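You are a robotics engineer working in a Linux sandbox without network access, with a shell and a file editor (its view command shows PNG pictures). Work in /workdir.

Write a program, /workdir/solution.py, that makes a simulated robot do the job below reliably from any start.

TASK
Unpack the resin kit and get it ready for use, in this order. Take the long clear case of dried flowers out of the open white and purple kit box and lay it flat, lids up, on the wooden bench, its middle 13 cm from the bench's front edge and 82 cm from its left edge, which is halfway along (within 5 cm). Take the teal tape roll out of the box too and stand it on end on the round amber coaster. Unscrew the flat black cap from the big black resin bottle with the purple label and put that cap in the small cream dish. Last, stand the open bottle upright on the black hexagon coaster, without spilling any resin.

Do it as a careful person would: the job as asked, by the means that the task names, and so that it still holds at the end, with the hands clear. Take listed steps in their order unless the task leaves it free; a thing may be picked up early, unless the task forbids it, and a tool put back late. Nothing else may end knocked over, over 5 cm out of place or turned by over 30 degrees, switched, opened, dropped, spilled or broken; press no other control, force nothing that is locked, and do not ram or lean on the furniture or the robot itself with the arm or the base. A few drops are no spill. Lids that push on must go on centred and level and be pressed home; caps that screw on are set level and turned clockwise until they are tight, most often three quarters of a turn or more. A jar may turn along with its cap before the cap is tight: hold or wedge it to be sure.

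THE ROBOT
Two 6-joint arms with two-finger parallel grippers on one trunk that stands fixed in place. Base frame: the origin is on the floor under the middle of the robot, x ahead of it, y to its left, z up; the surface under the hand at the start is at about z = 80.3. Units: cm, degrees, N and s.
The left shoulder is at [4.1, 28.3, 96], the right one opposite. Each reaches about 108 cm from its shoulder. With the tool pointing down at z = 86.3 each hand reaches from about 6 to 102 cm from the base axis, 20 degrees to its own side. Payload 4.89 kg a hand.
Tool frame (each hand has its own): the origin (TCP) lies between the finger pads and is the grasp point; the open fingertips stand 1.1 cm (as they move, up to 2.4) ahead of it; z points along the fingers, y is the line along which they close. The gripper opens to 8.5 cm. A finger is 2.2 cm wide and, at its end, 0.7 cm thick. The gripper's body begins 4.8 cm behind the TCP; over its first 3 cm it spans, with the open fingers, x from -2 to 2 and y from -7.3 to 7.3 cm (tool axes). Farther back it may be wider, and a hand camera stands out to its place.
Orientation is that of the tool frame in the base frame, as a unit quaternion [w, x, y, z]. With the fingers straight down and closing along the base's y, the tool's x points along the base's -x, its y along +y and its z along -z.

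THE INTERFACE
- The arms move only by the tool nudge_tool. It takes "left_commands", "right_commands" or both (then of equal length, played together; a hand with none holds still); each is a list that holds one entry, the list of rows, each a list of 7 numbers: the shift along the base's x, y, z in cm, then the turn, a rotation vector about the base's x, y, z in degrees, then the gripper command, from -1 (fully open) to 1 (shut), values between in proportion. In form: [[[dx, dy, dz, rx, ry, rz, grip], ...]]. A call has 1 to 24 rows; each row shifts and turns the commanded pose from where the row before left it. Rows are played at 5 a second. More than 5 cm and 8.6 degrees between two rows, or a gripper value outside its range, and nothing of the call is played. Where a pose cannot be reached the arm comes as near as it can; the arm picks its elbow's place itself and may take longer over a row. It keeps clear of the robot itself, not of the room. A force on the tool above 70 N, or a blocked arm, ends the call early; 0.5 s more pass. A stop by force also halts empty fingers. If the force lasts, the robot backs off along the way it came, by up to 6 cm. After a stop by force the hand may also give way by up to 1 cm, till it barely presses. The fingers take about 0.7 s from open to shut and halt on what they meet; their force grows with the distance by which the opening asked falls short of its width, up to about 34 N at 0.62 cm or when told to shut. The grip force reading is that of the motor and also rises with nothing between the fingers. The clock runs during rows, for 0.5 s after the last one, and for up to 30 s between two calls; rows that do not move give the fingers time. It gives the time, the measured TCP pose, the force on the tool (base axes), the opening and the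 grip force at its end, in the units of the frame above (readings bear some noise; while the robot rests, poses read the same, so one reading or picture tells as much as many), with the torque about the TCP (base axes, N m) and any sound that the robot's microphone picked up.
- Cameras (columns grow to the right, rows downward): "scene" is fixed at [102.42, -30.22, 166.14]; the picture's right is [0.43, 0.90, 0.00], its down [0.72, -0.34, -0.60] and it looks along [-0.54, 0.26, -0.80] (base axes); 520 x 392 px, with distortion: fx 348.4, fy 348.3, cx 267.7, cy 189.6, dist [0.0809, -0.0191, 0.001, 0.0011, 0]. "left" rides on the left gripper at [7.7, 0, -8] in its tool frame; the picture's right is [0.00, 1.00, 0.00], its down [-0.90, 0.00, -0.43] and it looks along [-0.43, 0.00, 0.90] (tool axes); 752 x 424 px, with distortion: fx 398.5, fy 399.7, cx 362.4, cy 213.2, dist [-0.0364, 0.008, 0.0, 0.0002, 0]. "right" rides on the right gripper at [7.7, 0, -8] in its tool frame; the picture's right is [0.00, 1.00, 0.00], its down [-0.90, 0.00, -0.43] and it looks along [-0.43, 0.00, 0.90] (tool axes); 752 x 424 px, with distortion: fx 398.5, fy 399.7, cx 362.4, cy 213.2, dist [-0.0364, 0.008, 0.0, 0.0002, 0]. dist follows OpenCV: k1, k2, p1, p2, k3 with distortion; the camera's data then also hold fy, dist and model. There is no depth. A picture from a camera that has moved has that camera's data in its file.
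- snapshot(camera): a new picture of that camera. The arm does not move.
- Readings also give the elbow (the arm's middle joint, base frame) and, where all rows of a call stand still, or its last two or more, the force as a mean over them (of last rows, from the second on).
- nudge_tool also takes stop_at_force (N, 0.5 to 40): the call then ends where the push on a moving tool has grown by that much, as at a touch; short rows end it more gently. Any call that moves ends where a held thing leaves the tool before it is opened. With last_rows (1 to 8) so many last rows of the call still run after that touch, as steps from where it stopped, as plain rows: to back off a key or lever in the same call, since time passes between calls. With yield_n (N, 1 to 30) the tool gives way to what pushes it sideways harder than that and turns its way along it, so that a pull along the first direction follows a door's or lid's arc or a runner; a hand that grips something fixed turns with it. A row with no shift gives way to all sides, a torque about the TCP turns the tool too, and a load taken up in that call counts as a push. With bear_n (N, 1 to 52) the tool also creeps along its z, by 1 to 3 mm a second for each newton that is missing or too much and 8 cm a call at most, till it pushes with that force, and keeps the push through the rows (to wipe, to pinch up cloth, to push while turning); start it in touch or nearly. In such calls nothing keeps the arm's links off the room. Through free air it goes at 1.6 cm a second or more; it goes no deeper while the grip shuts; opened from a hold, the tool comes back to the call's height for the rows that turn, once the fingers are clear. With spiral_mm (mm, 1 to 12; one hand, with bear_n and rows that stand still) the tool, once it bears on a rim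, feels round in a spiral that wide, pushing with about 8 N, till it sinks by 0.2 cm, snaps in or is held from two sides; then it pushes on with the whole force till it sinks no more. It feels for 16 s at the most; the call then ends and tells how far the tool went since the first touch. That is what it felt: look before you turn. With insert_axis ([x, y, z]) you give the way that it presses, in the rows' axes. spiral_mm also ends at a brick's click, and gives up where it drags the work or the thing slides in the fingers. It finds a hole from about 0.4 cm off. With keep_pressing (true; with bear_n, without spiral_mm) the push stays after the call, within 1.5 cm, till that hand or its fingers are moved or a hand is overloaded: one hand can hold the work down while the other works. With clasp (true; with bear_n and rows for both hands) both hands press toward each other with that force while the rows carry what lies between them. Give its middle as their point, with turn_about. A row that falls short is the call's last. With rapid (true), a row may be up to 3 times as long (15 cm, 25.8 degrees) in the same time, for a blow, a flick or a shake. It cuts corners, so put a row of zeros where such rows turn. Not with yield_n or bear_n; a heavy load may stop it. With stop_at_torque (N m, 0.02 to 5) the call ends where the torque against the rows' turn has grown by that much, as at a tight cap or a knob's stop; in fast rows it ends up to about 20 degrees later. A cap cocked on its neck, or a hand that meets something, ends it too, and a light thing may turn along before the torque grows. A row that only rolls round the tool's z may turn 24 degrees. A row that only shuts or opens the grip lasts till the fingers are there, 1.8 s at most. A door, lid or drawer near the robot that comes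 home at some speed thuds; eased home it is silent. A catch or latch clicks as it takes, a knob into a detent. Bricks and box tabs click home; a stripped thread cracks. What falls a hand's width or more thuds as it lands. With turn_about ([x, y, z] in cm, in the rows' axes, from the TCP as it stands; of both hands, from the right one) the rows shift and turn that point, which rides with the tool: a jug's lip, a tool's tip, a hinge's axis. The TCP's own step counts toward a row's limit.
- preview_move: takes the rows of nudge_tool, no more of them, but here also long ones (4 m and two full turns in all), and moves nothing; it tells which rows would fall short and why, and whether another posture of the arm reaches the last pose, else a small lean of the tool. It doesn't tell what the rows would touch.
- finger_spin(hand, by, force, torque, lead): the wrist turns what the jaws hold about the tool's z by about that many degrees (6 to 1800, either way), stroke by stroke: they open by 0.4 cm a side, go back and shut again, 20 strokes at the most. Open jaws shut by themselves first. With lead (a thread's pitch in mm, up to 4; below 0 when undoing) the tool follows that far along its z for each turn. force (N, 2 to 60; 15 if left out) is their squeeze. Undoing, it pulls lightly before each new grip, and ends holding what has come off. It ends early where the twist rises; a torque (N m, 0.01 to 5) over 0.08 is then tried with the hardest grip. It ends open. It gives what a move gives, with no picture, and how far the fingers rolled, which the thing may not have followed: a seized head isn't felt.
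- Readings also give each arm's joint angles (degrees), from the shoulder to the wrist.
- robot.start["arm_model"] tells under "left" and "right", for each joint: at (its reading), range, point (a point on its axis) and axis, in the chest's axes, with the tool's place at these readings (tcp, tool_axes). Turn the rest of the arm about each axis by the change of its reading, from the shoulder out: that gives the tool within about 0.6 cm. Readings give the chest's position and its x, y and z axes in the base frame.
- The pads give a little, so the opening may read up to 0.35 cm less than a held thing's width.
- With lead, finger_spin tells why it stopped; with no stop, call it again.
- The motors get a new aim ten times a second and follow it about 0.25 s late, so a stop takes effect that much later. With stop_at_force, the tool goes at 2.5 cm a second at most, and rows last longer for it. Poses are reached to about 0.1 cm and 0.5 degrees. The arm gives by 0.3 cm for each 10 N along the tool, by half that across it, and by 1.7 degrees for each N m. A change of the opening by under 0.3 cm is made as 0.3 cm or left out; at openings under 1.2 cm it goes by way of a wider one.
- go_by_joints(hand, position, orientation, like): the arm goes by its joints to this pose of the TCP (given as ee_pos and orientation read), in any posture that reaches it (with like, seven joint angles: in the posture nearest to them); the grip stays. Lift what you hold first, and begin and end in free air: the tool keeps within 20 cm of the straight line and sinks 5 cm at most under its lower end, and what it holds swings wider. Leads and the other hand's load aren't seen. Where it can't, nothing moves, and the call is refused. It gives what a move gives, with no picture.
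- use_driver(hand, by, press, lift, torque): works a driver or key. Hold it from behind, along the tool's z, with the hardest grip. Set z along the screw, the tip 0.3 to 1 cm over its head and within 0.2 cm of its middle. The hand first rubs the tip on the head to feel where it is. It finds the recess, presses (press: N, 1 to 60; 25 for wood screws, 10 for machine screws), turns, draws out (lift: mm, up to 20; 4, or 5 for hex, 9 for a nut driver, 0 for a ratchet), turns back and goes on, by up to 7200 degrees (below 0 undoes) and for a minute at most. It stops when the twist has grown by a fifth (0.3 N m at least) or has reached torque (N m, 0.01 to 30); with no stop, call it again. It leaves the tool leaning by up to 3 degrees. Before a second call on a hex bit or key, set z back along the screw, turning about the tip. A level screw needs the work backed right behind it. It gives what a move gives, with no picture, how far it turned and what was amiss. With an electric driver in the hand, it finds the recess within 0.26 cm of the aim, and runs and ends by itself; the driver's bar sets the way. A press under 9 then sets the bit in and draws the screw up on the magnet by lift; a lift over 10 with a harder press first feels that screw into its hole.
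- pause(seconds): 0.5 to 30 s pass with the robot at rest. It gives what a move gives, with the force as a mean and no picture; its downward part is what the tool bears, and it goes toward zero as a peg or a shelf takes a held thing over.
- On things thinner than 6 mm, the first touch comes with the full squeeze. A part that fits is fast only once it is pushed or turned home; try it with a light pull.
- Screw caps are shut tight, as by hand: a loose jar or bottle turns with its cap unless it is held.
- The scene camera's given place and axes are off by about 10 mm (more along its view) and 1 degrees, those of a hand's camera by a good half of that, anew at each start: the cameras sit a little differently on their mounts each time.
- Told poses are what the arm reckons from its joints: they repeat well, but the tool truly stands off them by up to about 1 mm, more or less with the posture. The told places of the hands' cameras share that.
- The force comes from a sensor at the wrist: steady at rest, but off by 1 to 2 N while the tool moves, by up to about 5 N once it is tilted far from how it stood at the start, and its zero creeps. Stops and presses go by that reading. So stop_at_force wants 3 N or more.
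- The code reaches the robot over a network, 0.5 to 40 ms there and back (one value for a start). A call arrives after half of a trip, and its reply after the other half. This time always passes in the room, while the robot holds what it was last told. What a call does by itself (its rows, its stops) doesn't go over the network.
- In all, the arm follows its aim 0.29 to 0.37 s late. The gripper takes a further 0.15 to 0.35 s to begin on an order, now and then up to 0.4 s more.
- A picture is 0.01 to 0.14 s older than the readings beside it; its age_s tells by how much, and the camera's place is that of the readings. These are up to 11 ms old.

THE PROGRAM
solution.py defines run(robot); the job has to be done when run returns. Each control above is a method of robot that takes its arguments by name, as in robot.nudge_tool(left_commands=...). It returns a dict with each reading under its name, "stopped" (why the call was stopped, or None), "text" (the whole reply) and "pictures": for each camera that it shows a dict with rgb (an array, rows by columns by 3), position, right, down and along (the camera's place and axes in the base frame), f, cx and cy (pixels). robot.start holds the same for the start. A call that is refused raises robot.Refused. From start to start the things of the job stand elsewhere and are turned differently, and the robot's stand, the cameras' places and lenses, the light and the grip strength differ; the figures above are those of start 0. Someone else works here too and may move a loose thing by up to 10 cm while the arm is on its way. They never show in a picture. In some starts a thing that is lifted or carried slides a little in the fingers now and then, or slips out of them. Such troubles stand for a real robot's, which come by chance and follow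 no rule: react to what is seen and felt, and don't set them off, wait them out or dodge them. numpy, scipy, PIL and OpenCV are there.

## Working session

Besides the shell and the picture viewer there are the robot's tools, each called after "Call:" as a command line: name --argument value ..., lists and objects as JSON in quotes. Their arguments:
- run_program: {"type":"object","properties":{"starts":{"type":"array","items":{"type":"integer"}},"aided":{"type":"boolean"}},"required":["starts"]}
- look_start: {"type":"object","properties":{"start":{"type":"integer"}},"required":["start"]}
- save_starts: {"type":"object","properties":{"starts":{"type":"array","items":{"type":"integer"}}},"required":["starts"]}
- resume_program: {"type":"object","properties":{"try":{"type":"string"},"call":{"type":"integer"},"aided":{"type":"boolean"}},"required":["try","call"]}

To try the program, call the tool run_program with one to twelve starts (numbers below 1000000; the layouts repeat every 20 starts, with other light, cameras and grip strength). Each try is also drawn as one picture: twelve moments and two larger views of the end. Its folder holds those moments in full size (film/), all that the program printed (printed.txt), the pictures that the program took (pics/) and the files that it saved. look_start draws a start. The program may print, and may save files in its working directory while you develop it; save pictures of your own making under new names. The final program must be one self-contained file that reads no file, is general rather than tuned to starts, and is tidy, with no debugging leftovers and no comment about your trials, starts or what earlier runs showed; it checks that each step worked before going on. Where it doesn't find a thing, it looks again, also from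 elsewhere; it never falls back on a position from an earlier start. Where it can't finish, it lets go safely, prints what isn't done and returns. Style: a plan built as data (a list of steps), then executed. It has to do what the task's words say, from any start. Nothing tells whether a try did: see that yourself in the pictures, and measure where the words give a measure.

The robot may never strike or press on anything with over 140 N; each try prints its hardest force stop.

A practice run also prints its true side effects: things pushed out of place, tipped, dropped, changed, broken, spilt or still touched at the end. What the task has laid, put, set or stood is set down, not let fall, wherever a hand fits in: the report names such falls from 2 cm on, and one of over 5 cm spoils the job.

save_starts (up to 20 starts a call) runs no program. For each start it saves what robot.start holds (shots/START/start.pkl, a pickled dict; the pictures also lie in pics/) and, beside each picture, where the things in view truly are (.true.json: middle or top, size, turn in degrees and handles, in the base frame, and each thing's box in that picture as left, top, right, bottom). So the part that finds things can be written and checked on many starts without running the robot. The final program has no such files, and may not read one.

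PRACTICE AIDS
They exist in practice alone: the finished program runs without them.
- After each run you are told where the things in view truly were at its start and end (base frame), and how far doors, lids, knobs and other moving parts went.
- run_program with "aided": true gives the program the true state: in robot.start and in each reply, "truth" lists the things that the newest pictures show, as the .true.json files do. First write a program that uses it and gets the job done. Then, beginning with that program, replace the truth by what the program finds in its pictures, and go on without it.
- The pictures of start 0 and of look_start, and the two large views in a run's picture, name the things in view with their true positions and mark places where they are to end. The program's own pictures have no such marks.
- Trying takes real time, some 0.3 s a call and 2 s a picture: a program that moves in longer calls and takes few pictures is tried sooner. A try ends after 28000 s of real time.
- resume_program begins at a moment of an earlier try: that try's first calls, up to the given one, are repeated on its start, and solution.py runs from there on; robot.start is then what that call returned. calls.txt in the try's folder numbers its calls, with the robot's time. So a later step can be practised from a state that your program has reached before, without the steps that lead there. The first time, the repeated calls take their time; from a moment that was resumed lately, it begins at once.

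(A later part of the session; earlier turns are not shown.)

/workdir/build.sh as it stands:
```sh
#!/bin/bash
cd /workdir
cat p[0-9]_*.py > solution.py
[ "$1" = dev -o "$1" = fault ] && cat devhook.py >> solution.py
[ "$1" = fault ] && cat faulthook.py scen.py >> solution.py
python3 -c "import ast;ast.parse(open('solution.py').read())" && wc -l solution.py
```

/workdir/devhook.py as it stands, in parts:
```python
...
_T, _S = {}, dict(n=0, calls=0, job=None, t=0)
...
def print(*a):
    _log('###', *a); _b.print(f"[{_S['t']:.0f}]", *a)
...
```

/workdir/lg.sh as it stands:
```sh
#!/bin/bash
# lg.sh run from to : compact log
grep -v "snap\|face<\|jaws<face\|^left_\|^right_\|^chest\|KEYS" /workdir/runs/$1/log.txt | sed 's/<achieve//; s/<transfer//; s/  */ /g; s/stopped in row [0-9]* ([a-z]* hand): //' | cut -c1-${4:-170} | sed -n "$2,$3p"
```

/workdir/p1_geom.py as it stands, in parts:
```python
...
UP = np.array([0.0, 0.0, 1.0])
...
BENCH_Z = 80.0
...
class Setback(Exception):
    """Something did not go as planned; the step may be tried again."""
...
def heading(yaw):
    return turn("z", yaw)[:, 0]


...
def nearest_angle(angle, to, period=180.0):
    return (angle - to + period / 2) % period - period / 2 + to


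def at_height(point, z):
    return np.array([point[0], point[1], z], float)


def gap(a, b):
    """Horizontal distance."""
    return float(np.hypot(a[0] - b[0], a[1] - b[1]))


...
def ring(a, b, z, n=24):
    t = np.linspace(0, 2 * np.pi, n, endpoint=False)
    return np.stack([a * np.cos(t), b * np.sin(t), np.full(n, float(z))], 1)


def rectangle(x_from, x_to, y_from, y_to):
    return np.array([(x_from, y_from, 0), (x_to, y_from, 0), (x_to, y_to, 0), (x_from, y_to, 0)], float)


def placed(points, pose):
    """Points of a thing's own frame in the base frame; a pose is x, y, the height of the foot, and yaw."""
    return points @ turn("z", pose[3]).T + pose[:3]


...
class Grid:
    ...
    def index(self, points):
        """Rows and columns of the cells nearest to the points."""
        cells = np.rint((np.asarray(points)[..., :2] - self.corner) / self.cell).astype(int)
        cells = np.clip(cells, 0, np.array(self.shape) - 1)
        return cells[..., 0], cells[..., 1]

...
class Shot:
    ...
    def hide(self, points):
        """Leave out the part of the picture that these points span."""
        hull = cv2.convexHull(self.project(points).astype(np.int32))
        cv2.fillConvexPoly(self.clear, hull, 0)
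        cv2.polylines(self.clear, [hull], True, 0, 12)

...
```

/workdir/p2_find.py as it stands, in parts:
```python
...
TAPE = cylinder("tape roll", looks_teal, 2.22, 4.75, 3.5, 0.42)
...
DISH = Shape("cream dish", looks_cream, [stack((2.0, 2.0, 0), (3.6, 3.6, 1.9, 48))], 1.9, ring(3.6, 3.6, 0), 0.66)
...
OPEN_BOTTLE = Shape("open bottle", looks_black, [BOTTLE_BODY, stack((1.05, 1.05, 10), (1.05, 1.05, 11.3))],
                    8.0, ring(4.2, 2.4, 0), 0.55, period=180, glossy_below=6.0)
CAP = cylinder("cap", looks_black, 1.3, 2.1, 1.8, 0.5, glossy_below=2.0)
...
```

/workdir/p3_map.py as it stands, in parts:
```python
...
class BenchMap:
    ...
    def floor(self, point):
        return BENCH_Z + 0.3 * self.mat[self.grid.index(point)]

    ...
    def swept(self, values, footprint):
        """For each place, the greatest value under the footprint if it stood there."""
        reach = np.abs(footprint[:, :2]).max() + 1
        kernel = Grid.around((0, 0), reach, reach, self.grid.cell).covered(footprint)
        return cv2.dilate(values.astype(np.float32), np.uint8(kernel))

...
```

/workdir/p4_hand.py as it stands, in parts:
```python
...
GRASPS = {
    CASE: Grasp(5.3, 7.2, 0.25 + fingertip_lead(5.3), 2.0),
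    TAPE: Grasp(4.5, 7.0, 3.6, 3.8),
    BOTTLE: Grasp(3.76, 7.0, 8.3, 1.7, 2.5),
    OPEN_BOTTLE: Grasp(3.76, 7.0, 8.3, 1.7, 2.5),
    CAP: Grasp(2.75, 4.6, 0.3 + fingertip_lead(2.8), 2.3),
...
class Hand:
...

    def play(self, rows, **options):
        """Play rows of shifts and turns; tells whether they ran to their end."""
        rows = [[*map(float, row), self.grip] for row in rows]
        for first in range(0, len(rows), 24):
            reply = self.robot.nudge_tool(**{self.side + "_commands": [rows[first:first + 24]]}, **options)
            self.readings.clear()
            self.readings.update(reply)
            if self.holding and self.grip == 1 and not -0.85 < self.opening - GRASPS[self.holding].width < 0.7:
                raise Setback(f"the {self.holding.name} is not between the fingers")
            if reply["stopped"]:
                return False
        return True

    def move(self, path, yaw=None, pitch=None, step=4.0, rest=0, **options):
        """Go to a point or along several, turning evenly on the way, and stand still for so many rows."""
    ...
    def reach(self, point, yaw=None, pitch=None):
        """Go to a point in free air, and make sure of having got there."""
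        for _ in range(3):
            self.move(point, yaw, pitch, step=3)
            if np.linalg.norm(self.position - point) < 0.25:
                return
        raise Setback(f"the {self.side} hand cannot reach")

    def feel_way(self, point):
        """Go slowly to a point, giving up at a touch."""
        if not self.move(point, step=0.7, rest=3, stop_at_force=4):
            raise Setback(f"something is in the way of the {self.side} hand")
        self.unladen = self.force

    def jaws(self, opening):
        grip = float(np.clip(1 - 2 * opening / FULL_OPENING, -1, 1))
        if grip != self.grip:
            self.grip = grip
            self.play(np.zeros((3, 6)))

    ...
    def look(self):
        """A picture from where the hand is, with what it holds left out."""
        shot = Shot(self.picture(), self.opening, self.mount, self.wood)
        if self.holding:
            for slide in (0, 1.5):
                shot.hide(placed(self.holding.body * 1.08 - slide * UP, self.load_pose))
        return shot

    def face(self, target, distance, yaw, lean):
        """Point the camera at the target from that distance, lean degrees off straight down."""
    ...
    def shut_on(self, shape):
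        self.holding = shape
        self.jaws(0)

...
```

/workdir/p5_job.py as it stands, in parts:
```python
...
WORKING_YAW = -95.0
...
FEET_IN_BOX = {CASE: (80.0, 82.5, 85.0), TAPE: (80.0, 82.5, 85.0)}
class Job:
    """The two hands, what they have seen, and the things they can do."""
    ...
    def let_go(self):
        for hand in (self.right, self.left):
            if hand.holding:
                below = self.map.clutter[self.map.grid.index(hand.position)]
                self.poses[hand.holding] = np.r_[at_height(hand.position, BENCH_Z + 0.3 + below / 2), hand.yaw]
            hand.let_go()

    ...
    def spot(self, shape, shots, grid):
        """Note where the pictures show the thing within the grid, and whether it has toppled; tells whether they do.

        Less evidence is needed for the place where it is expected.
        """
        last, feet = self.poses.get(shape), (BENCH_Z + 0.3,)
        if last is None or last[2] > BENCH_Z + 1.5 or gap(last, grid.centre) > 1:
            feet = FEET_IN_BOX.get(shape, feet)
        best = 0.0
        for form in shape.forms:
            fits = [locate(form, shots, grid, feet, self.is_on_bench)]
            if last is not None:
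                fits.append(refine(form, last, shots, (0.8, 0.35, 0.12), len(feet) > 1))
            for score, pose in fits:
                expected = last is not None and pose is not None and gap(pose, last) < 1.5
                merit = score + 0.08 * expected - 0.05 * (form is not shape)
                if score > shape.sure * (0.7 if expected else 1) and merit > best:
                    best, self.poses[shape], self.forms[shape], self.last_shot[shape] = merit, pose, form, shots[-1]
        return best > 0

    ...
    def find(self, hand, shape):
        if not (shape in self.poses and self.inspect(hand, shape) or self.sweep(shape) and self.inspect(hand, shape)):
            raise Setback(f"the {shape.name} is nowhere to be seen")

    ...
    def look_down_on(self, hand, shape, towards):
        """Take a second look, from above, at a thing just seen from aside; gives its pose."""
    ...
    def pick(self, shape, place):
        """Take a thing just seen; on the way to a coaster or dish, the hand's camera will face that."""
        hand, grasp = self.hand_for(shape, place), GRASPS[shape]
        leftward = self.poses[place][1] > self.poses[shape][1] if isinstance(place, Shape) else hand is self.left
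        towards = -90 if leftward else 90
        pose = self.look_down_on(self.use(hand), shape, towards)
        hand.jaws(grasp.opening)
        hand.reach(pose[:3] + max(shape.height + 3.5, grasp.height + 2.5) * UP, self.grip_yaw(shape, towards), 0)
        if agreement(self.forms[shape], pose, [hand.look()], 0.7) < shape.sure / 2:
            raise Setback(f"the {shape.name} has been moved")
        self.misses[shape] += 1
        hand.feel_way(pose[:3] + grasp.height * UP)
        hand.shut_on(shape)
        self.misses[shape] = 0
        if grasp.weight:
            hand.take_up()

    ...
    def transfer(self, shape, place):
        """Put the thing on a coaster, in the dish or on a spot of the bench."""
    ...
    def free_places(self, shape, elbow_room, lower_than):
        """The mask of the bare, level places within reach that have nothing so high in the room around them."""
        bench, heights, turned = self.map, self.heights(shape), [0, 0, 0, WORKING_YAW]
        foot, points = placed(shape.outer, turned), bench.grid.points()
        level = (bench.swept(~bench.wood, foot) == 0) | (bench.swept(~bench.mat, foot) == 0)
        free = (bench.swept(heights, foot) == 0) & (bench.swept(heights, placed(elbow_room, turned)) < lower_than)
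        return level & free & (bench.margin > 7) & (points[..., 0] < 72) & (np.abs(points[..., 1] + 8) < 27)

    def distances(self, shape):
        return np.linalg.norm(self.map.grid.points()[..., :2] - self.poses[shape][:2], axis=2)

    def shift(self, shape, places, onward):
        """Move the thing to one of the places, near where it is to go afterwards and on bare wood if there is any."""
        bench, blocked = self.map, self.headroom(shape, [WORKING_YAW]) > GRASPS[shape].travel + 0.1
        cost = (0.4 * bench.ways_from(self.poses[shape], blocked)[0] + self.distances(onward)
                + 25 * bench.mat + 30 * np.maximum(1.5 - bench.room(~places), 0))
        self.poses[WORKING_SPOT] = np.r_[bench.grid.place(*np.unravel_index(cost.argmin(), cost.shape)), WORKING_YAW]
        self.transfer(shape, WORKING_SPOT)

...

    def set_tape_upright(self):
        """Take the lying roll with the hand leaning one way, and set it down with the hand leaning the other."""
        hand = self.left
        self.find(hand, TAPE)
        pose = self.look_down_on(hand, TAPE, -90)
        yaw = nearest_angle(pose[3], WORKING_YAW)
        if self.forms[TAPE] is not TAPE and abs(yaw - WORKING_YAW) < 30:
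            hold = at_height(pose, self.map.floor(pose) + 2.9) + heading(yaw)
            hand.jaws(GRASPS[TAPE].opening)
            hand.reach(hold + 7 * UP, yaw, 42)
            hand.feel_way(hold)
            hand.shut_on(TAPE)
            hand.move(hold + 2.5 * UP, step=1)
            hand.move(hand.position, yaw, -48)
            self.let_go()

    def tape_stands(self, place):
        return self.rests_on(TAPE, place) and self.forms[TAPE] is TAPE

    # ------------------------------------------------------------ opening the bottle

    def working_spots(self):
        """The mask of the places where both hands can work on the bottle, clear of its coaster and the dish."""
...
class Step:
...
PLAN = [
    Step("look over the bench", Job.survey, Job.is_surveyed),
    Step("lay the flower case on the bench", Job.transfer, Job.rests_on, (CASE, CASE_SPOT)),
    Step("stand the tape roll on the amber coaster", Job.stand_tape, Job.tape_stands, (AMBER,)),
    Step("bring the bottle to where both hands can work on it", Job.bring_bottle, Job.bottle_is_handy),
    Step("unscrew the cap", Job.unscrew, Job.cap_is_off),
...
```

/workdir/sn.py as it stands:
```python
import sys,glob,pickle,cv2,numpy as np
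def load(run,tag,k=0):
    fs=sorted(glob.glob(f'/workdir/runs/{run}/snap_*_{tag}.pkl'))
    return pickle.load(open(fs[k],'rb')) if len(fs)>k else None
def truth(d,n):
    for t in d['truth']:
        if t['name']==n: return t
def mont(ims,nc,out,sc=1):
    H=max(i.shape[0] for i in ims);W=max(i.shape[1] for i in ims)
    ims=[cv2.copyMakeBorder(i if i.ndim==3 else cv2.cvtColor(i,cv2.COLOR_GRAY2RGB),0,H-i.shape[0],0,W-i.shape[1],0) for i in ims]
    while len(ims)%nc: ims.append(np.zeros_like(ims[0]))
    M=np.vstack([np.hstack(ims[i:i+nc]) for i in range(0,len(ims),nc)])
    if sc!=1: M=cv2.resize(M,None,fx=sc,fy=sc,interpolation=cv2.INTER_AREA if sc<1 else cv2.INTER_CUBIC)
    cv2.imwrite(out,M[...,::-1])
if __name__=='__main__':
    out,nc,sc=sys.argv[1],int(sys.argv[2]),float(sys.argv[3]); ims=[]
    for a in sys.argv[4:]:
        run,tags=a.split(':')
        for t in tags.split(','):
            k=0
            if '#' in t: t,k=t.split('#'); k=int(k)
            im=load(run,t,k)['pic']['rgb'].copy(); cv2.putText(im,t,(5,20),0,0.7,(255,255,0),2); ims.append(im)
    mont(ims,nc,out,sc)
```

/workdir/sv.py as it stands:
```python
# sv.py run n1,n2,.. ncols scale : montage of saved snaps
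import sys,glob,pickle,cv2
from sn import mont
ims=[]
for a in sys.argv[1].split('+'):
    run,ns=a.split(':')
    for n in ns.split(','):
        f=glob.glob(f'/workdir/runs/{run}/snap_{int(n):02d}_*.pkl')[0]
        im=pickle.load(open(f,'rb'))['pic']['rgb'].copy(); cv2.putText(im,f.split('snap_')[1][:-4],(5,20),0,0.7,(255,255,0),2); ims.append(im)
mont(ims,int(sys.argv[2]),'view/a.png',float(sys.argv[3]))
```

Call:
run_program --starts '[30,19,3,4]' --aided true

```text
start 30: the program ran to its end; ended at 260 s after 146 calls; force stops 0; side effects: tape roll tipped; picture: runs/014_start30/film.png
truly, at the start (base frame, cm): dried flower case middle [74.6, -4.7, 85.9], turned -90.0 degrees; craft bench top [43.5, -20.0, 80.0], turned -90.0 degrees; teal tape roll middle [77.0, 5.0, 85.2], turned -90.0 degrees; amber resin coaster middle [38.2, 25.2, 80.3], turned 107.0 degrees; black resin bottle middle [78.2, -32.0, 86.0], turned -105.0 degrees; cream trinket dish middle [35.4, -51.3, 81.0], turned -102.0 degrees; black hexagon coaster middle [36.3, 6.0, 80.3], turned 157.0 degrees; flat black cap middle [78.2, -32.0, 91.4], turned -105.0 degrees; pink blossom lid middle [73.1, 0.6, 86.5], turned to -0.0 degrees (shut 0.0, open 100.0); dried pink blossom middle [73.3, 0.5, 85.7], turned 132.0 degrees; blue blossom lid middle [73.1, -1.5, 86.5], turned to -0.0 degrees (shut 0.0, open 100.0); small powder brush middle [68.8, 28.5, 80.4], turned -85.0 degrees; purple sprig lid middle [76.1, 0.6, 86.5], turned to -0.0 degrees (shut 0.0, open 100.0); dried blue blossom middle [73.1, -1.7, 85.7], turned -95.0 degrees; dried leaf middle [73.4, -1.3, 85.5], turned -65.0 degrees; dried purple sprig middle [75.9, 0.5, 85.7], turned 6.0 degrees
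truly, at the end (base frame, cm): dried flower case middle [44.2, -20.2, 80.5], turned -90.0 degrees; craft bench top [43.5, -20.0, 80.0], turned -90.0 degrees; teal tape roll middle [76.5, 2.9, 85.1], turned -3.0 degrees; amber resin coaster middle [38.2, 25.2, 80.3], turned 107.0 degrees; black resin bottle middle [78.2, -32.0, 86.0], turned -105.0 degrees; cream trinket dish middle [35.4, -51.3, 81.0], turned -102.0 degrees; black hexagon coaster middle [36.3, 6.0, 80.3], turned 157.0 degrees; deep paperweight mould middle [61.0, -55.5, 81.0], turned -90.0 degrees; bookmark mould middle [60.5, -66.0, 80.3], turned -86.0 degrees; square tile mould middle [67.5, -56.0, 80.4], turned -96.0 degrees; red blossom lid middle [42.8, -25.5, 81.1], turned to -0.0 degrees (shut 0.0, open 100.0); blue wiping cloth middle [69.3, 49.8, 80.3], its own corners [[60.1, 57.7, 80.3], [61.3, 41.1, 80.4], [78.0, 42.1, 80.3], [76.8, 58.7, 80.3]], 100% lying open; pink sprig lid middle [45.7, -25.5, 81.1], turned to -0.0 degrees (shut 0.0, open 100.0); dried red blossom middle [42.9, -25.4, 80.3], turned 34.0 degrees; dried pink sprig middle [45.8, -25.4, 80.3], turned 108.0 degrees; dried leaf middle [45.8, -25.4, 80.2], turned -47.0 degrees
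truly, parts that move: pink blossom lid turns from 0 (shut) to 100 (open) degrees: -0 at the start, -0 to -0 on the way, -0 at the end; blue blossom lid turns from 0 (shut) to 100 (open) degrees: -0 at the start, -0 to -0 on the way, -0 at the end; purple sprig lid turns from 0 (shut) to 100 (open) degrees: -0 at the start, -0 to -0 on the way, -0 at the end; yellow sprig lid turns from 0 (shut) to 100 (open) degrees: -0 at the start, -0 to -0 on the way, -0 at the end; white blossom lid turns from 0 (shut) to 100 (open) degrees: -0 at the start, -0 to -0 on the way, 0 at the end; red blossom lid turns from 0 (shut) to 100 (open) degrees: -0 at the start, -0 to -0 on the way, -0 at the end; pink sprig lid turns from 0 (shut) to 100 (open) degrees: -0 at the start, -0 to -0 on the way, -0 at the end; purple blossom lid turns from 0 (shut) to 100 (open) degrees: -0 at the start, -0 to -0 on the way, -0 at the end
[119] INJECT drop tape roll after 2.9
[123] stand the tape roll on the amber coaster: the tape roll is not between the fingers
[142] stand the tape roll on the amber coaster: the tape roll has been moved
[159] stand the tape roll on the amber coaster: the tape roll has been moved
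[177] stand the tape roll on the amber coaster: the tape roll has been moved
[194] stand the tape roll on the amber coaster: the tape roll has been moved
[212] stand the tape roll on the amber coaster: the tape roll has been moved
[229] stand the tape roll on the amber coaster: the tape roll has been moved
[246] stand the tape roll on the amber coaster: the tape roll has been moved
[260] Not done: stand the tape roll on the amber coaster
[260] Not done: bring the bottle to where both hands can work on it
[260] Not done: unscrew the cap
[260] Not done: put the cap in the cream dish
[260] Not done: stand the open bottle on the hexagon coaster

start 19: the program ran to its end; ended at 541 s after 282 calls; force stops 0; side effects: resin bottle/cap tipped; picture: runs/014_start19/film.png
truly, at the start (base frame, cm): dried flower case middle [79.6, 0.3, 85.9], turned -90.0 degrees; craft bench top [48.5, -15.0, 80.0], turned -90.0 degrees; teal tape roll middle [82.0, 10.0, 85.2], turned -90.0 degrees; amber resin coaster middle [46.9, 17.4, 80.3], turned -9.0 degrees; black resin bottle middle [83.2, -27.0, 86.0], turned -105.0 degrees; cream trinket dish middle [51.0, -56.4, 81.0], turned -165.0 degrees; black hexagon coaster middle [41.4, 6.4, 80.3], turned 103.0 degrees; deep paperweight mould middle [66.0, -50.5, 81.0], turned -90.0 degrees; small powder brush middle [74.3, 33.5, 80.4], turned -85.0 degrees; pink blossom lid middle [78.1, 5.6, 86.5], turned to -0.0 degrees (shut 0.0, open 100.0); dried pink blossom middle [78.3, 5.5, 85.7], turned 132.0 degrees; square tile mould middle [72.5, -51.0, 80.4], turned -96.0 degrees; flat black cap middle [83.2, -27.0, 91.4], turned -105.0 degrees; gold jump ring middle [72.1, -32.6, 80.4], turned -40.0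 degrees; blue blossom lid middle [78.1, 3.5, 86.5], turned to -0.0 degrees (shut 0.0, open 100.0); purple sprig lid middle [81.1, 5.6, 86.5], turned to -0.0 degrees (shut 0.0, open 100.0)
truly, at the end (base frame, cm): dried flower case middle [49.2, -15.3, 80.5], turned -90.0 degrees; craft bench top [48.5, -15.0, 80.0], turned -90.0 degrees; teal tape roll middle [47.0, 17.5, 83.1], turned -98.0 degrees; amber resin coaster middle [46.9, 17.4, 80.3], turned -8.0 degrees; black resin bottle middle [41.5, 6.3, 86.3], turned -96.0 degrees; cream trinket dish middle [51.3, -56.3, 81.0], turned -164.0 degrees; black hexagon coaster middle [41.4, 6.4, 80.3], turned 103.0 degrees; flat black cap middle [51.4, -56.4, 81.7], turned -140.0 degrees; deep paperweight mould middle [66.0, -50.5, 81.0], turned -90.0 degrees; bookmark mould middle [65.5, -61.0, 80.3], turned -86.0 degrees
truly, parts that move: pink blossom lid turns from 0 (shut) to 100 (open) degrees: -0 at the start, -0 to -0 on the way, -0 at the end; blue blossom lid turns from 0 (shut) to 100 (open) degrees: -0 at the start, -0 to -0 on the way, -0 at the end; purple sprig lid turns from 0 (shut) to 100 (open) degrees: -0 at the start, -0 to -0 on the way, -0 at the end; yellow sprig lid turns from 0 (shut) to 100 (open) degrees: -0 at the start, -0 to -0 on the way, -0 at the end; lamp box lid turns from 0 (shut) to 165 (open) degrees: -0 at the start, -0 to -0 on the way, -0 at the end; red sprig lid turns from 0 (shut) to 100 (open) degrees: -0 at the start, -0 to -0 on the way, -0 at the end; red blossom lid turns from 0 (shut) to 100 (open) degrees: -0 at the start, -0 to -0 on the way, -0 at the end; warm mica box lid turns from 0 (shut) to 165 (open) degrees: -0 at the start, -0 to -0 on the way, -0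 at the end
[130] INJECT drop tape roll after 11.2
[136] stand the tape roll on the amber coaster: the tape roll is not between the fingers
[347] INJECT drop cap after 5.8
[351] put the cap in the cream dish: the cap is not between the fingers
[541] All done.

start 3: the program ran to its end; ended at 578 s after 322 calls; force stops 0; side effects: resin bottle/cap tipped; picture: runs/014_start3/film.png
truly, at the start (base frame, cm): dried flower case middle [74.6, 0.3, 85.9], turned -90.0 degrees; craft bench top [43.5, -15.0, 80.0], turned -90.0 degrees; teal tape roll middle [77.0, 10.0, 85.2], turned -90.0 degrees; amber resin coaster middle [48.7, 46.6, 80.3], turned -43.0 degrees; black resin bottle middle [78.2, -27.0, 86.0], turned -105.0 degrees; cream trinket dish middle [52.2, -42.8, 81.0], turned -44.0 degrees; black hexagon coaster middle [44.3, 3.8, 80.3], turned -128.0 degrees; flat black cap middle [78.2, -27.0, 91.4], turned -105.0 degrees; small powder brush middle [63.8, 33.5, 80.4], turned -85.0 degrees; gold jump ring middle [66.2, -32.2, 80.4], turned -90.0 degrees; gold jump ring middle [67.1, -32.6, 80.4], turned -40.0 degrees; gold jump ring middle [65.8, -31.4, 80.4], turned 60.0 degrees; large zip bag middle [68.5, -32.7, 80.5]; key ring middle [67.1, -28.0, 81.0], turned 50.0 degrees; key ring middle [66.8, -27.6, 80.8], turned -20.0 degrees; purple sprig lid middle [76.1, 5.6, 86.5], turned to -0.0 degrees (shut 0.0, open 100.0)
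truly, at the end (base frame, cm): dried flower case middle [43.9, -15.3, 80.5], turned -90.0 degrees; craft bench top [43.5, -15.0, 80.0], turned -90.0 degrees; teal tape roll middle [48.8, 46.6, 83.1], turned -91.0 degrees; amber resin coaster middle [48.7, 46.6, 80.3], turned -43.0 degrees; black resin bottle middle [44.5, 3.9, 86.3], turned -96.0 degrees; cream trinket dish middle [52.1, -42.6, 81.0], turned -46.0 degrees; black hexagon coaster middle [44.3, 3.8, 80.3], turned -128.0 degrees; flat black cap middle [52.5, -42.4, 81.7], turned -94.0 degrees; deep paperweight mould middle [61.0, -50.5, 81.0], turned -90.0 degrees; bookmark mould middle [60.5, -61.0, 80.3], turned -86.0 degrees; square tile mould middle [67.5, -51.0, 80.4], turned -96.0 degrees; blue wiping cloth middle [69.3, 54.8, 80.3], its own corners [[60.1, 62.7, 80.3], [61.3, 46.1, 80.4], [78.0, 47.1, 80.3], [76.8, 63.7, 80.3]], 100% lying open; round coaster mould middle [69.5, -62.0, 80.5], turned -90.0 degrees; tweezers leaf middle [58.7, -79.8, 80.3], turned to -0.0 degrees (shut 0.0, open 5.0); steel tweezers middle [59.3, -81.0, 80.3], turned -90.0 degrees
truly, parts that move: purple sprig lid turns from 0 (shut) to 100 (open) degrees: -0 at the start, -0 to -0 on the way, -0 at the end; white blossom lid turns from 0 (shut) to 100 (open) degrees: -0 at the start, -0 to -0 on the way, -0 at the end; yellow blossom lid turns from 0 (shut) to 100 (open) degrees: -0 at the start, -0 to -0 on the way, 0 at the end; cream sprig lid turns from 0 (shut) to 100 (open) degrees: -0 at the start, -0 to -0 on the way, 0 at the end; teal sprig lid turns from 0 (shut) to 100 (open) degrees: -0 at the start, -0 to -0 on the way, 0 at the end; pink blossom lid turns from 0 (shut) to 100 (open) degrees: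 -0 at the start, -0 to -0 on the way, -0 at the end; blue blossom lid turns from 0 (shut) to 100 (open) degrees: -0 at the start, -0 to -0 on the way, -0 at the end; yellow sprig lid turns from 0 (shut) to 100 (open) degrees: -0 at the start, -0 to -0 on the way, -0 at the end
[126] INJECT drop tape roll after 11.2
[132] stand the tape roll on the amber coaster: the tape roll is not between the fingers
[342] INJECT drop cap after 5.8
[346] put the cap in the cream dish: the cap is not between the fingers
[578] All done.

start 4: the program ran to its end; ended at 557 s after 298 calls; force stops 0; side effects: none; picture: runs/014_start4/film.png
truly, at the start (base frame, cm): dried flower case middle [79.6, -4.7, 85.9], turned -90.0 degrees; craft bench top [48.5, -20.0, 80.0], turned -90.0 degrees; teal tape roll middle [82.0, 5.0, 85.2], turned -90.0 degrees; amber resin coaster middle [57.2, 38.3, 80.3], turned 53.0 degrees; black resin bottle middle [83.2, -32.0, 86.0], turned -105.0 degrees; cream trinket dish middle [41.9, -33.2, 81.0], turned -69.0 degrees; black hexagon coaster middle [49.4, 20.0, 80.3], turned 126.0 degrees; flat black cap middle [83.2, -32.0, 91.4], turned -105.0 degrees; key ring middle [72.1, -33.0, 81.0], turned 50.0 degrees; key ring middle [71.8, -32.6, 80.8], turned -20.0 degrees; key ring middle [71.4, -32.3, 80.5], turned -90.0 degrees; oblong bezel frame middle [74.5, -32.0, 81.3], turned 150.0 degrees; teardrop bezel frame middle [75.0, -28.8, 80.8], turned -11.0 degrees; gold jump ring middle [71.2, -37.2, 80.4], turned -90.0 degrees; oval bezel tray middle [74.9, -29.1, 80.5], turned -8.0 degrees; zip bag middle [75.7, -32.3, 80.9]
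truly, at the end (base frame, cm): dried flower case middle [49.0, -19.9, 80.5], turned -90.0 degrees; craft bench top [48.5, -20.0, 80.0], turned -90.0 degrees; teal tape roll middle [57.4, 38.2, 83.1], turned -33.0 degrees; amber resin coaster middle [57.2, 38.3, 80.3], turned 53.0 degrees; black resin bottle middle [49.5, 20.0, 86.3], turned -97.0 degrees; cream trinket dish middle [42.0, -33.4, 81.0], turned -67.0 degrees; black hexagon coaster middle [49.4, 20.0, 80.3], turned 126.0 degrees; flat black cap middle [41.9, -33.7, 81.5], turned -67.0 degrees; deep paperweight mould middle [66.0, -55.5, 81.0], turned -90.0 degrees; bookmark mould middle [65.5, -66.0, 80.3], turned -86.0 degrees; red blossom lid middle [47.5, -25.2, 81.1], turned to -0.0 degrees (shut 0.0, open 100.0); pink sprig lid middle [50.5, -25.2, 81.1], turned to -0.0 degrees (shut 0.0, open 100.0); dried red blossom middle [47.7, -25.2, 80.3], turned 33.0 degrees
truly, parts that move: pink blossom lid turns from 0 (shut) to 100 (open) degrees: -0 at the start, -0 to -0 on the way, -0 at the end; blue blossom lid turns from 0 (shut) to 100 (open) degrees: -0 at the start, -0 to -0 on the way, -0 at the end; purple sprig lid turns from 0 (shut) to 100 (open) degrees: -0 at the start, -0 to -0 on the way, -0 at the end; yellow sprig lid turns from 0 (shut) to 100 (open) degrees: -0 at the start, -0 to -0 on the way, -0 at the end; white blossom lid turns from 0 (shut) to 100 (open) degrees: -0 at the start, -0 to 0.1 on the way, 0 at the end; yellow blossom lid turns from 0 (shut) to 100 (open) degrees: -0 at the start, -0 to -0 on the way, 0 at the end; red blossom lid turns from 0 (shut) to 100 (open) degrees: -0 at the start, -0 to -0 on the way, -0 at the end; purple blossom lid turns from 0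 (shut) to 100 (open) degrees: -0 at the start, -0 to -0 on the way, -0 at the end
[120] INJECT drop tape roll after 5.7
[124] stand the tape roll on the amber coaster: the tape roll is not between the fingers
[350] INJECT drop cap after 13.2
[357] put the cap in the cream dish: the cap is not between the fingers
[431] put the cap in the cream dish: something is in the way of the right hand
[557] All done.
```

```bash
cd /workdir; f(){ grep -A$3 "###.*$2" runs/$1/log.txt | head -$3 | grep "snap\|LOC\|NEAR\|AGREE\|###" | sed 's/<achieve//; s/<transfer//; s/  */ /g' | cut -c1-130; }; f 014_start30 "is not between" 34; echo; f 014_start19 "cap is not between" 60 | grep -v "bottle\|dish"; echo;  f 014_start3 "cap is not between" 20 | grep -v "bottle\|dish"; echo; f 014_start4 "cap is not between" 20 | grep -v "bottle\|dish"
```

```text
### stand the tape roll on the amber coaster: the tape roll is not between the fingers
 66 snap 20 left inspect
 LOC amber coaster n=1 s=0.67 [38.2, 25.1, 80.3, 0.0] err=[-0.01, -0.15, 0.3] 0.1s
 NEAR amber coaster s=0.67 [38.2, 25.1, 80.3, 0.0] err=[-0.01, -0.15, 0.3]
 68 snap 21 left inspect
 LOC tape roll n=1 s=0.38 [80.1, 2.1, 80.3, 0.0] err=[3.35, -0.84, -2.4] TILT=90 0.1s
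 NEAR tape roll s=0.00 [77.0, 12.3, 80.3, -90.0] err=[0.3, 9.44, -2.4] TILT=90
 LOC tape roll~ n=1 s=0.67 [79.6, 0.9, 80.3, 87.4] err=[2.95, -1.97, -2.4] dyaw=-89.6 TILT=90 0.3s
 NEAR tape roll~ s=0.00 [77.0, 12.3, 80.3, -90.0] err=[0.3, 9.44, -2.4] dyaw=-87.0 TILT=90
 70 snap 22 left look_down_on
 LOC tape roll n=2 s=0.19 [76.8, 3.1, 80.3, 0.0] err=[0.06, 0.17, -2.4] TILT=90 0.2s
 NEAR tape roll s=0.21 [76.7, 1.7, 80.3, 87.4] err=[0.0, -1.17, -2.4] TILT=90
 LOC tape roll~ n=2 s=0.40 [79.6, 0.9, 80.3, 85.9] err=[2.93, -1.96, -2.4] dyaw=88.9 TILT=90 0.5s
 NEAR tape roll~ s=0.39 [79.7, 1.6, 80.3, 84.5] err=[2.99, -1.26, -2.4] dyaw=87.5 TILT=90
 73 snap 23 left pick
 AGREE tape roll s=-0.02
### stand the tape roll on the amber coaster: the tape roll has been moved
 77 snap 24 left inspect
 LOC amber coaster n=1 s=0.69 [38.2, 25.1, 80.3, 0.0] err=[0.01, -0.15, 0.3] 0.1s
 NEAR amber coaster s=0.69 [38.2, 25.1, 80.3, 0.0] err=[0.01, -0.14, 0.3]
 79 snap 25 left inspect
 LOC tape roll n=1 s=0.34 [79.5, 2.4, 80.3, 0.0] err=[2.81, -0.53, -2.4] TILT=90 0.1s

182 snap 38 right inspect
184 snap 39 right inspect
 LOC cap n=1 s=0.36 [61.3, -5.4, 80.3, 0.0] err=[-3.36, -1.73, 0.4] TILT=90 0.1s
 NEAR cap s=0.26 [64.1, 0.4, 80.3, 85.4] err=[-0.55, 4.14, 0.4] TILT=90
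 LOC cap~ n=1 s=0.46 [64.6, -1.7, 80.3, 221.0] err=[-0.07, 2.04, 0.4] dyaw=-0.0 TILT=90 0.3s
 NEAR cap~ s=0.26 [63.7, 0.4, 80.3, 111.9] err=[-0.98, 4.14, 0.4] dyaw=70.9 TILT=90
186 snap 40 right inspect
 LOC cap n=1 s=0.56 [63.9, -4.3, 80.3, 0.0] err=[-0.84, -0.57, 0.4] TILT=90 0.1s
 NEAR cap s=0.12 [62.4, -0.0, 80.3, 85.4] err=[-2.26, 3.66, 0.4] TILT=90
 LOC cap~ n=1 s=0.63 [64.5, -3.9, 80.3, 129.3] err=[-0.23, -0.18, 0.4] dyaw=88.3 TILT=90 0.3s
 NEAR cap~ s=0.21 [62.6, -0.0, 80.3, 89.2] err=[-2.11, 3.7, 0.4] dyaw=48.2 TILT=90
188 snap 41 right inspect
190 snap 42 right look_down_on
193 snap 43 right pick
210 snap 44 right inspect
212 snap 45 right inspect
 LOC cap n=1 s=0.54 [64.5, -4.0, 80.3, 0.0] err=[-0.16, -0.29, 0.4] TILT=90 0.1s
 NEAR cap s=0.54 [64.6, -4.0, 80.3, 129.3] err=[-0.15, -0.28, 0.4] TILT=90

187 snap 38 right inspect
189 snap 39 right inspect
 LOC cap n=1 s=0.35 [56.5, -2.0, 80.3, 0.0] err=[0.31, 5.17, 0.9] TILT=102 0.1s
 NEAR cap s=0.31 [60.5, -5.4, 80.3, 89.3] err=[4.25, 1.77, 0.9] TILT=102
 LOC cap~ n=1 s=0.42 [57.3, -10.1, 80.3, 101.3] err=[1.09, -2.94, 0.9] dyaw=27.3 TILT=102 0.3s
 NEAR cap~ s=0.31 [59.3, -4.6, 80.3, 84.3] err=[3.09, 2.64, 0.9] dyaw=10.3 TILT=102

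187 snap 38 right inspect
189 snap 39 right inspect
 LOC cap n=1 s=0.69 [51.7, -4.9, 80.3, 0.0] err=[-0.3, -0.06, 0.3] 0.1s
 NEAR cap s=0.00 [55.7, -7.5, 80.3, 85.5] err=[3.71, -2.71, 0.3]
 LOC cap~ n=1 s=0.62 [51.4, -4.9, 80.3, 101.9] err=[-0.55, -0.11, 0.3] dyaw=-9.1 0.3s
 NEAR cap~ s=0.00 [55.7, -7.5, 80.3, 85.5] err=[3.71, -2.71, 0.3] dyaw=-25.5
```

```bash
cd /workdir; python3 sv.py 014_start30:21,22+014_start19:39,45+014_start3:39,40 2 0.85; ./lg.sh 014_start3 1 2000 150 | grep -A75 "cap is not betw" | grep -i "cap\|###" | head -40
```

```text
### put the cap in the cream dish: the cap is not between the fingers
 LOC cap n=1 s=0.35 [56.5, -2.0, 80.3, 0.0] err=[0.31, 5.17, 0.9] TILT=102 0.1s
 NEAR cap s=0.31 [60.5, -5.4, 80.3, 89.3] err=[4.25, 1.77, 0.9] TILT=102
 LOC cap~ n=1 s=0.42 [57.3, -10.1, 80.3, 101.3] err=[1.09, -2.94, 0.9] dyaw=27.3 TILT=102 0.3s
 NEAR cap~ s=0.31 [59.3, -4.6, 80.3, 84.3] err=[3.09, 2.64, 0.9] dyaw=10.3 TILT=102
 LOC cap n=1 s=0.53 [54.7, -1.9, 80.3, 0.0] err=[-1.53, 5.27, 0.9] TILT=102 0.1s
 NEAR cap s=0.14 [59.8, -5.9, 80.3, 89.3] err=[3.59, 1.29, 0.9] TILT=102
 LOC cap~ n=1 s=0.56 [56.0, -7.2, 80.3, 160.7] err=[-0.16, 0.04, 0.9] dyaw=86.7 TILT=102 0.3s
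 NEAR cap~ s=0.19 [59.9, -5.3, 80.3, 88.9] err=[3.74, 1.86, 0.9] dyaw=14.9 TILT=102
 LOC cap n=1 s=0.61 [56.2, -7.5, 80.3, 0.0] err=[-0.06, 0.04, 0.9] TILT=102 0.1s
 NEAR cap s=0.18 [57.9, -2.4, 80.3, 0.0] err=[1.61, 5.1, 0.9] TILT=102
 LOC cap~ n=1 s=0.67 [56.0, -7.4, 80.3, 85.2] err=[-0.33, 0.14, 0.9] dyaw=-7.8 TILT=102 0.3s
 NEAR cap~ s=0.16 [55.8, -2.4, 80.3, 2.1] err=[-0.46, 5.09, 0.9] dyaw=89.1 TILT=102
```

View /workdir/view/a.png

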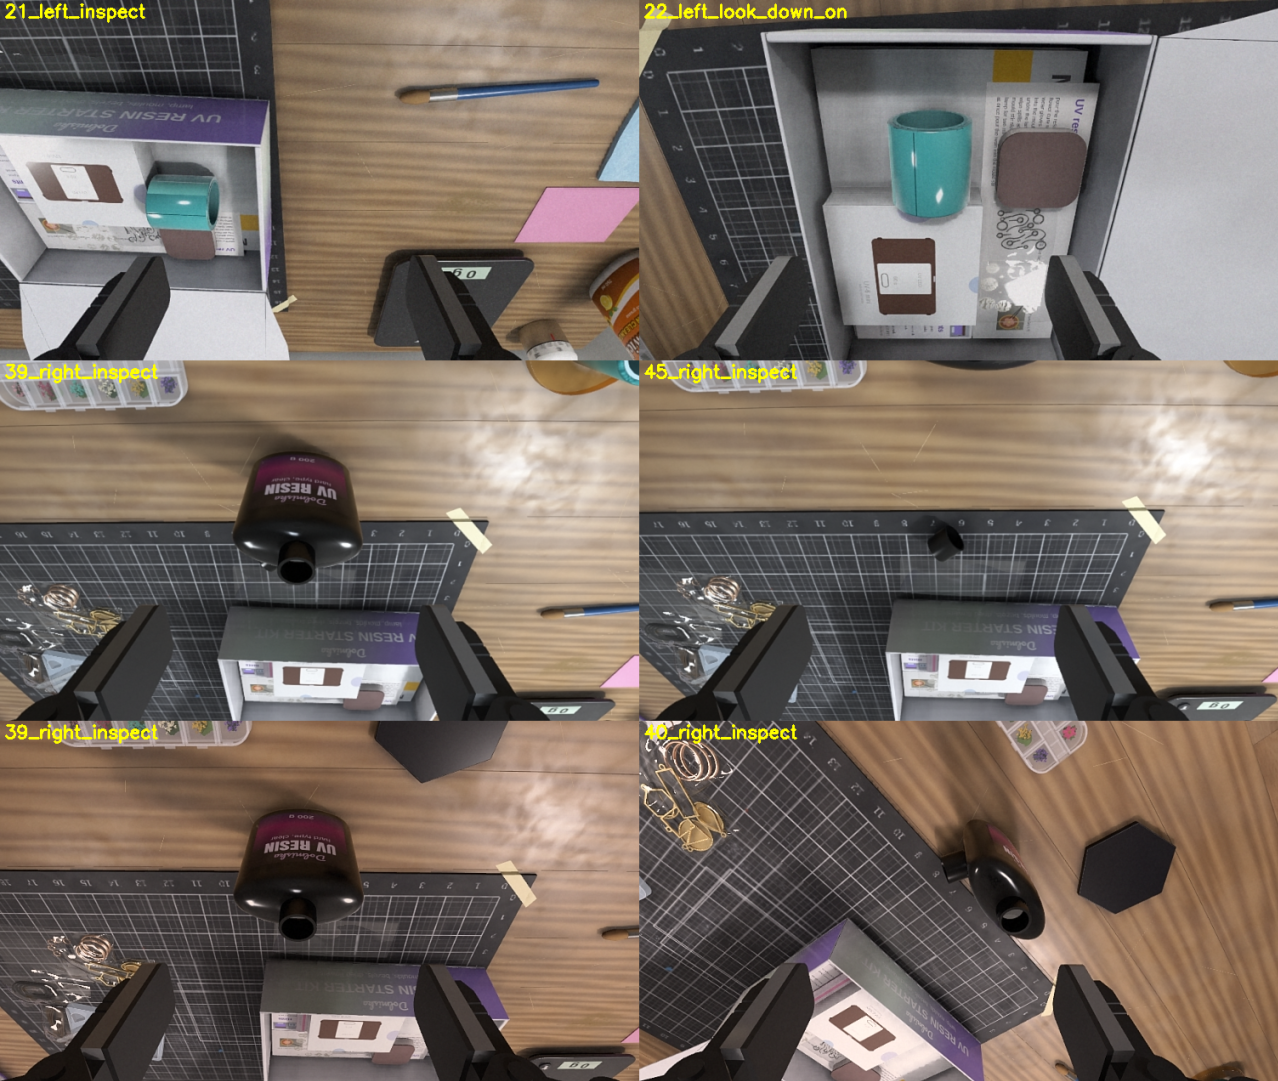

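```bash
cd /workdir; python3 - <<'EOF'
def sub(f,a,b):
    s=open(f).read(); assert s.count(a)==1,(f,a,s.count(a)); open(f,'w').write(s.replace(a,b))
sub('p4_hand.py','''            if self.holding and self.grip == 1 and not -0.85 < self.opening - GRASPS[self.holding].width < 0.7:
''','''            if self.holding and self.grip == 1 and not self.has_load():
''')
sub('p4_hand.py','''    def play(self, rows, **options):''','''    def has_load(self):
        return -0.85 < self.opening - GRASPS[self.holding].width < 0.7

    def play(self, rows, **options):''')
sub('p5_job.py','''        for hand in (self.right, self.left):
            if hand.holding:
                below = self.map.clutter[self.map.grid.index(hand.position)]
''','''        """Free both hands, noting where to look for what they held: a lost thing may lie on the clutter nearby."""
        for hand in (self.right, self.left):
            if hand.holding:
                below = self.map.swept(self.map.clutter, ring(9, 9, 0))[self.map.grid.index(hand.position)]
                below *= hand.holding in FEET_IN_BOX and not hand.has_load()
''')
sub('p5_job.py','''        if last is None or last[2] > BENCH_Z + 1.5 or gap(last, grid.centre) > 1:
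            feet = FEET_IN_BOX.get(shape, feet)
''','''        if len(shots) > 1 or last is None or last[2] > BENCH_Z + 1.5 or gap(last, grid.centre) > 1:
            feet = FEET_IN_BOX.get(shape, feet)
        if shape is CAP:
            shots[-1].hide(placed(OPEN_BOTTLE.body, self.poses[OPEN_BOTTLE]))
''')
sub('p5_job.py','''        hand.feel_way(pose[:3] + grasp.height * UP)
''','''        hand.feel_way(at_height(pose, max(pose[2], self.map.floor(pose)) + grasp.height))
''')
s=open('p5_job.py').read()
a=s.index('    def set_tape_upright(self'); b=s.index('    def tape_stands(self')
s=s[:a]+'''    def set_tape_upright(self):
        self.find(self.left, TAPE)
        self.look_down_on(self.left, TAPE, -90)
        if self.forms[TAPE] is not TAPE:
            self.quarter_turn(TAPE)

    def quarter_turn(self, shape):
        """Take the thing with the hand leaning one way, and set it down with the hand leaning the other."""
        hand, form, pose = self.left, self.forms[shape], self.poses[shape]
        yaw = nearest_angle(pose[3], WORKING_YAW) if form.period else WORKING_YAW
        if abs(yaw - WORKING_YAW) > 30:
            raise Setback(f"the {shape.name} lies askew")
        hold = at_height(pose, self.map.floor(pose) + 2.8) + (3.1 - form.body[:, 0].max()) * heading(yaw)
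        hand.jaws(GRASPS[shape].opening)
        hand.reach(hold + 7 * UP, yaw, 46)
        hand.feel_way(hold)
        hand.shut_on(shape)
        hand.move(hold + 2.3 * UP, step=1)
        hand.move(hand.position, yaw, -44)
        self.let_go()

'''+s[b:]
open('p5_job.py','w').write(s)
EOF
cat > scen.py <<'EOF'
def SCENARIO(rng, drops, moves):
    drops[TAPE] = 2.9
def put_cap(self, place):
    if not self.right.holding: return self.transfer(CAP, place)
    self.shift(CAP, self.free_places(CAP, rectangle(-15, 15, -5, 5), 1.0) & (self.distances(OPEN_BOTTLE) > 20), DISH)
    for k in range(5):
        self.find(self.left, CAP)
        self.look_down_on(self.left, CAP, -90)
        print('turn', k, 'form upright' if self.forms[CAP] is CAP else 'lying', _T['flat black cap']['tilt'])
        self.left.face(self.poses[CAP][:3] + 2 * UP, 16, 0, 0); self.left.look()
        self.left.face(self.poses[CAP][:3] + 2 * UP, 20, 0, 25); self.left.look()
        if k == 4: break
        if k % 2: self.forms[CAP] = CAP.forms[1]; self.poses[CAP][3] = WORKING_YAW
        else: self.forms[CAP] = CAP
        self.quarter_turn(CAP)
PLAN[5] = Step("put the cap in the cream dish", put_cap, Job.cap_is_in, (DISH,))
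EOF
./build.sh fault
```

```text
1361 solution.py
```

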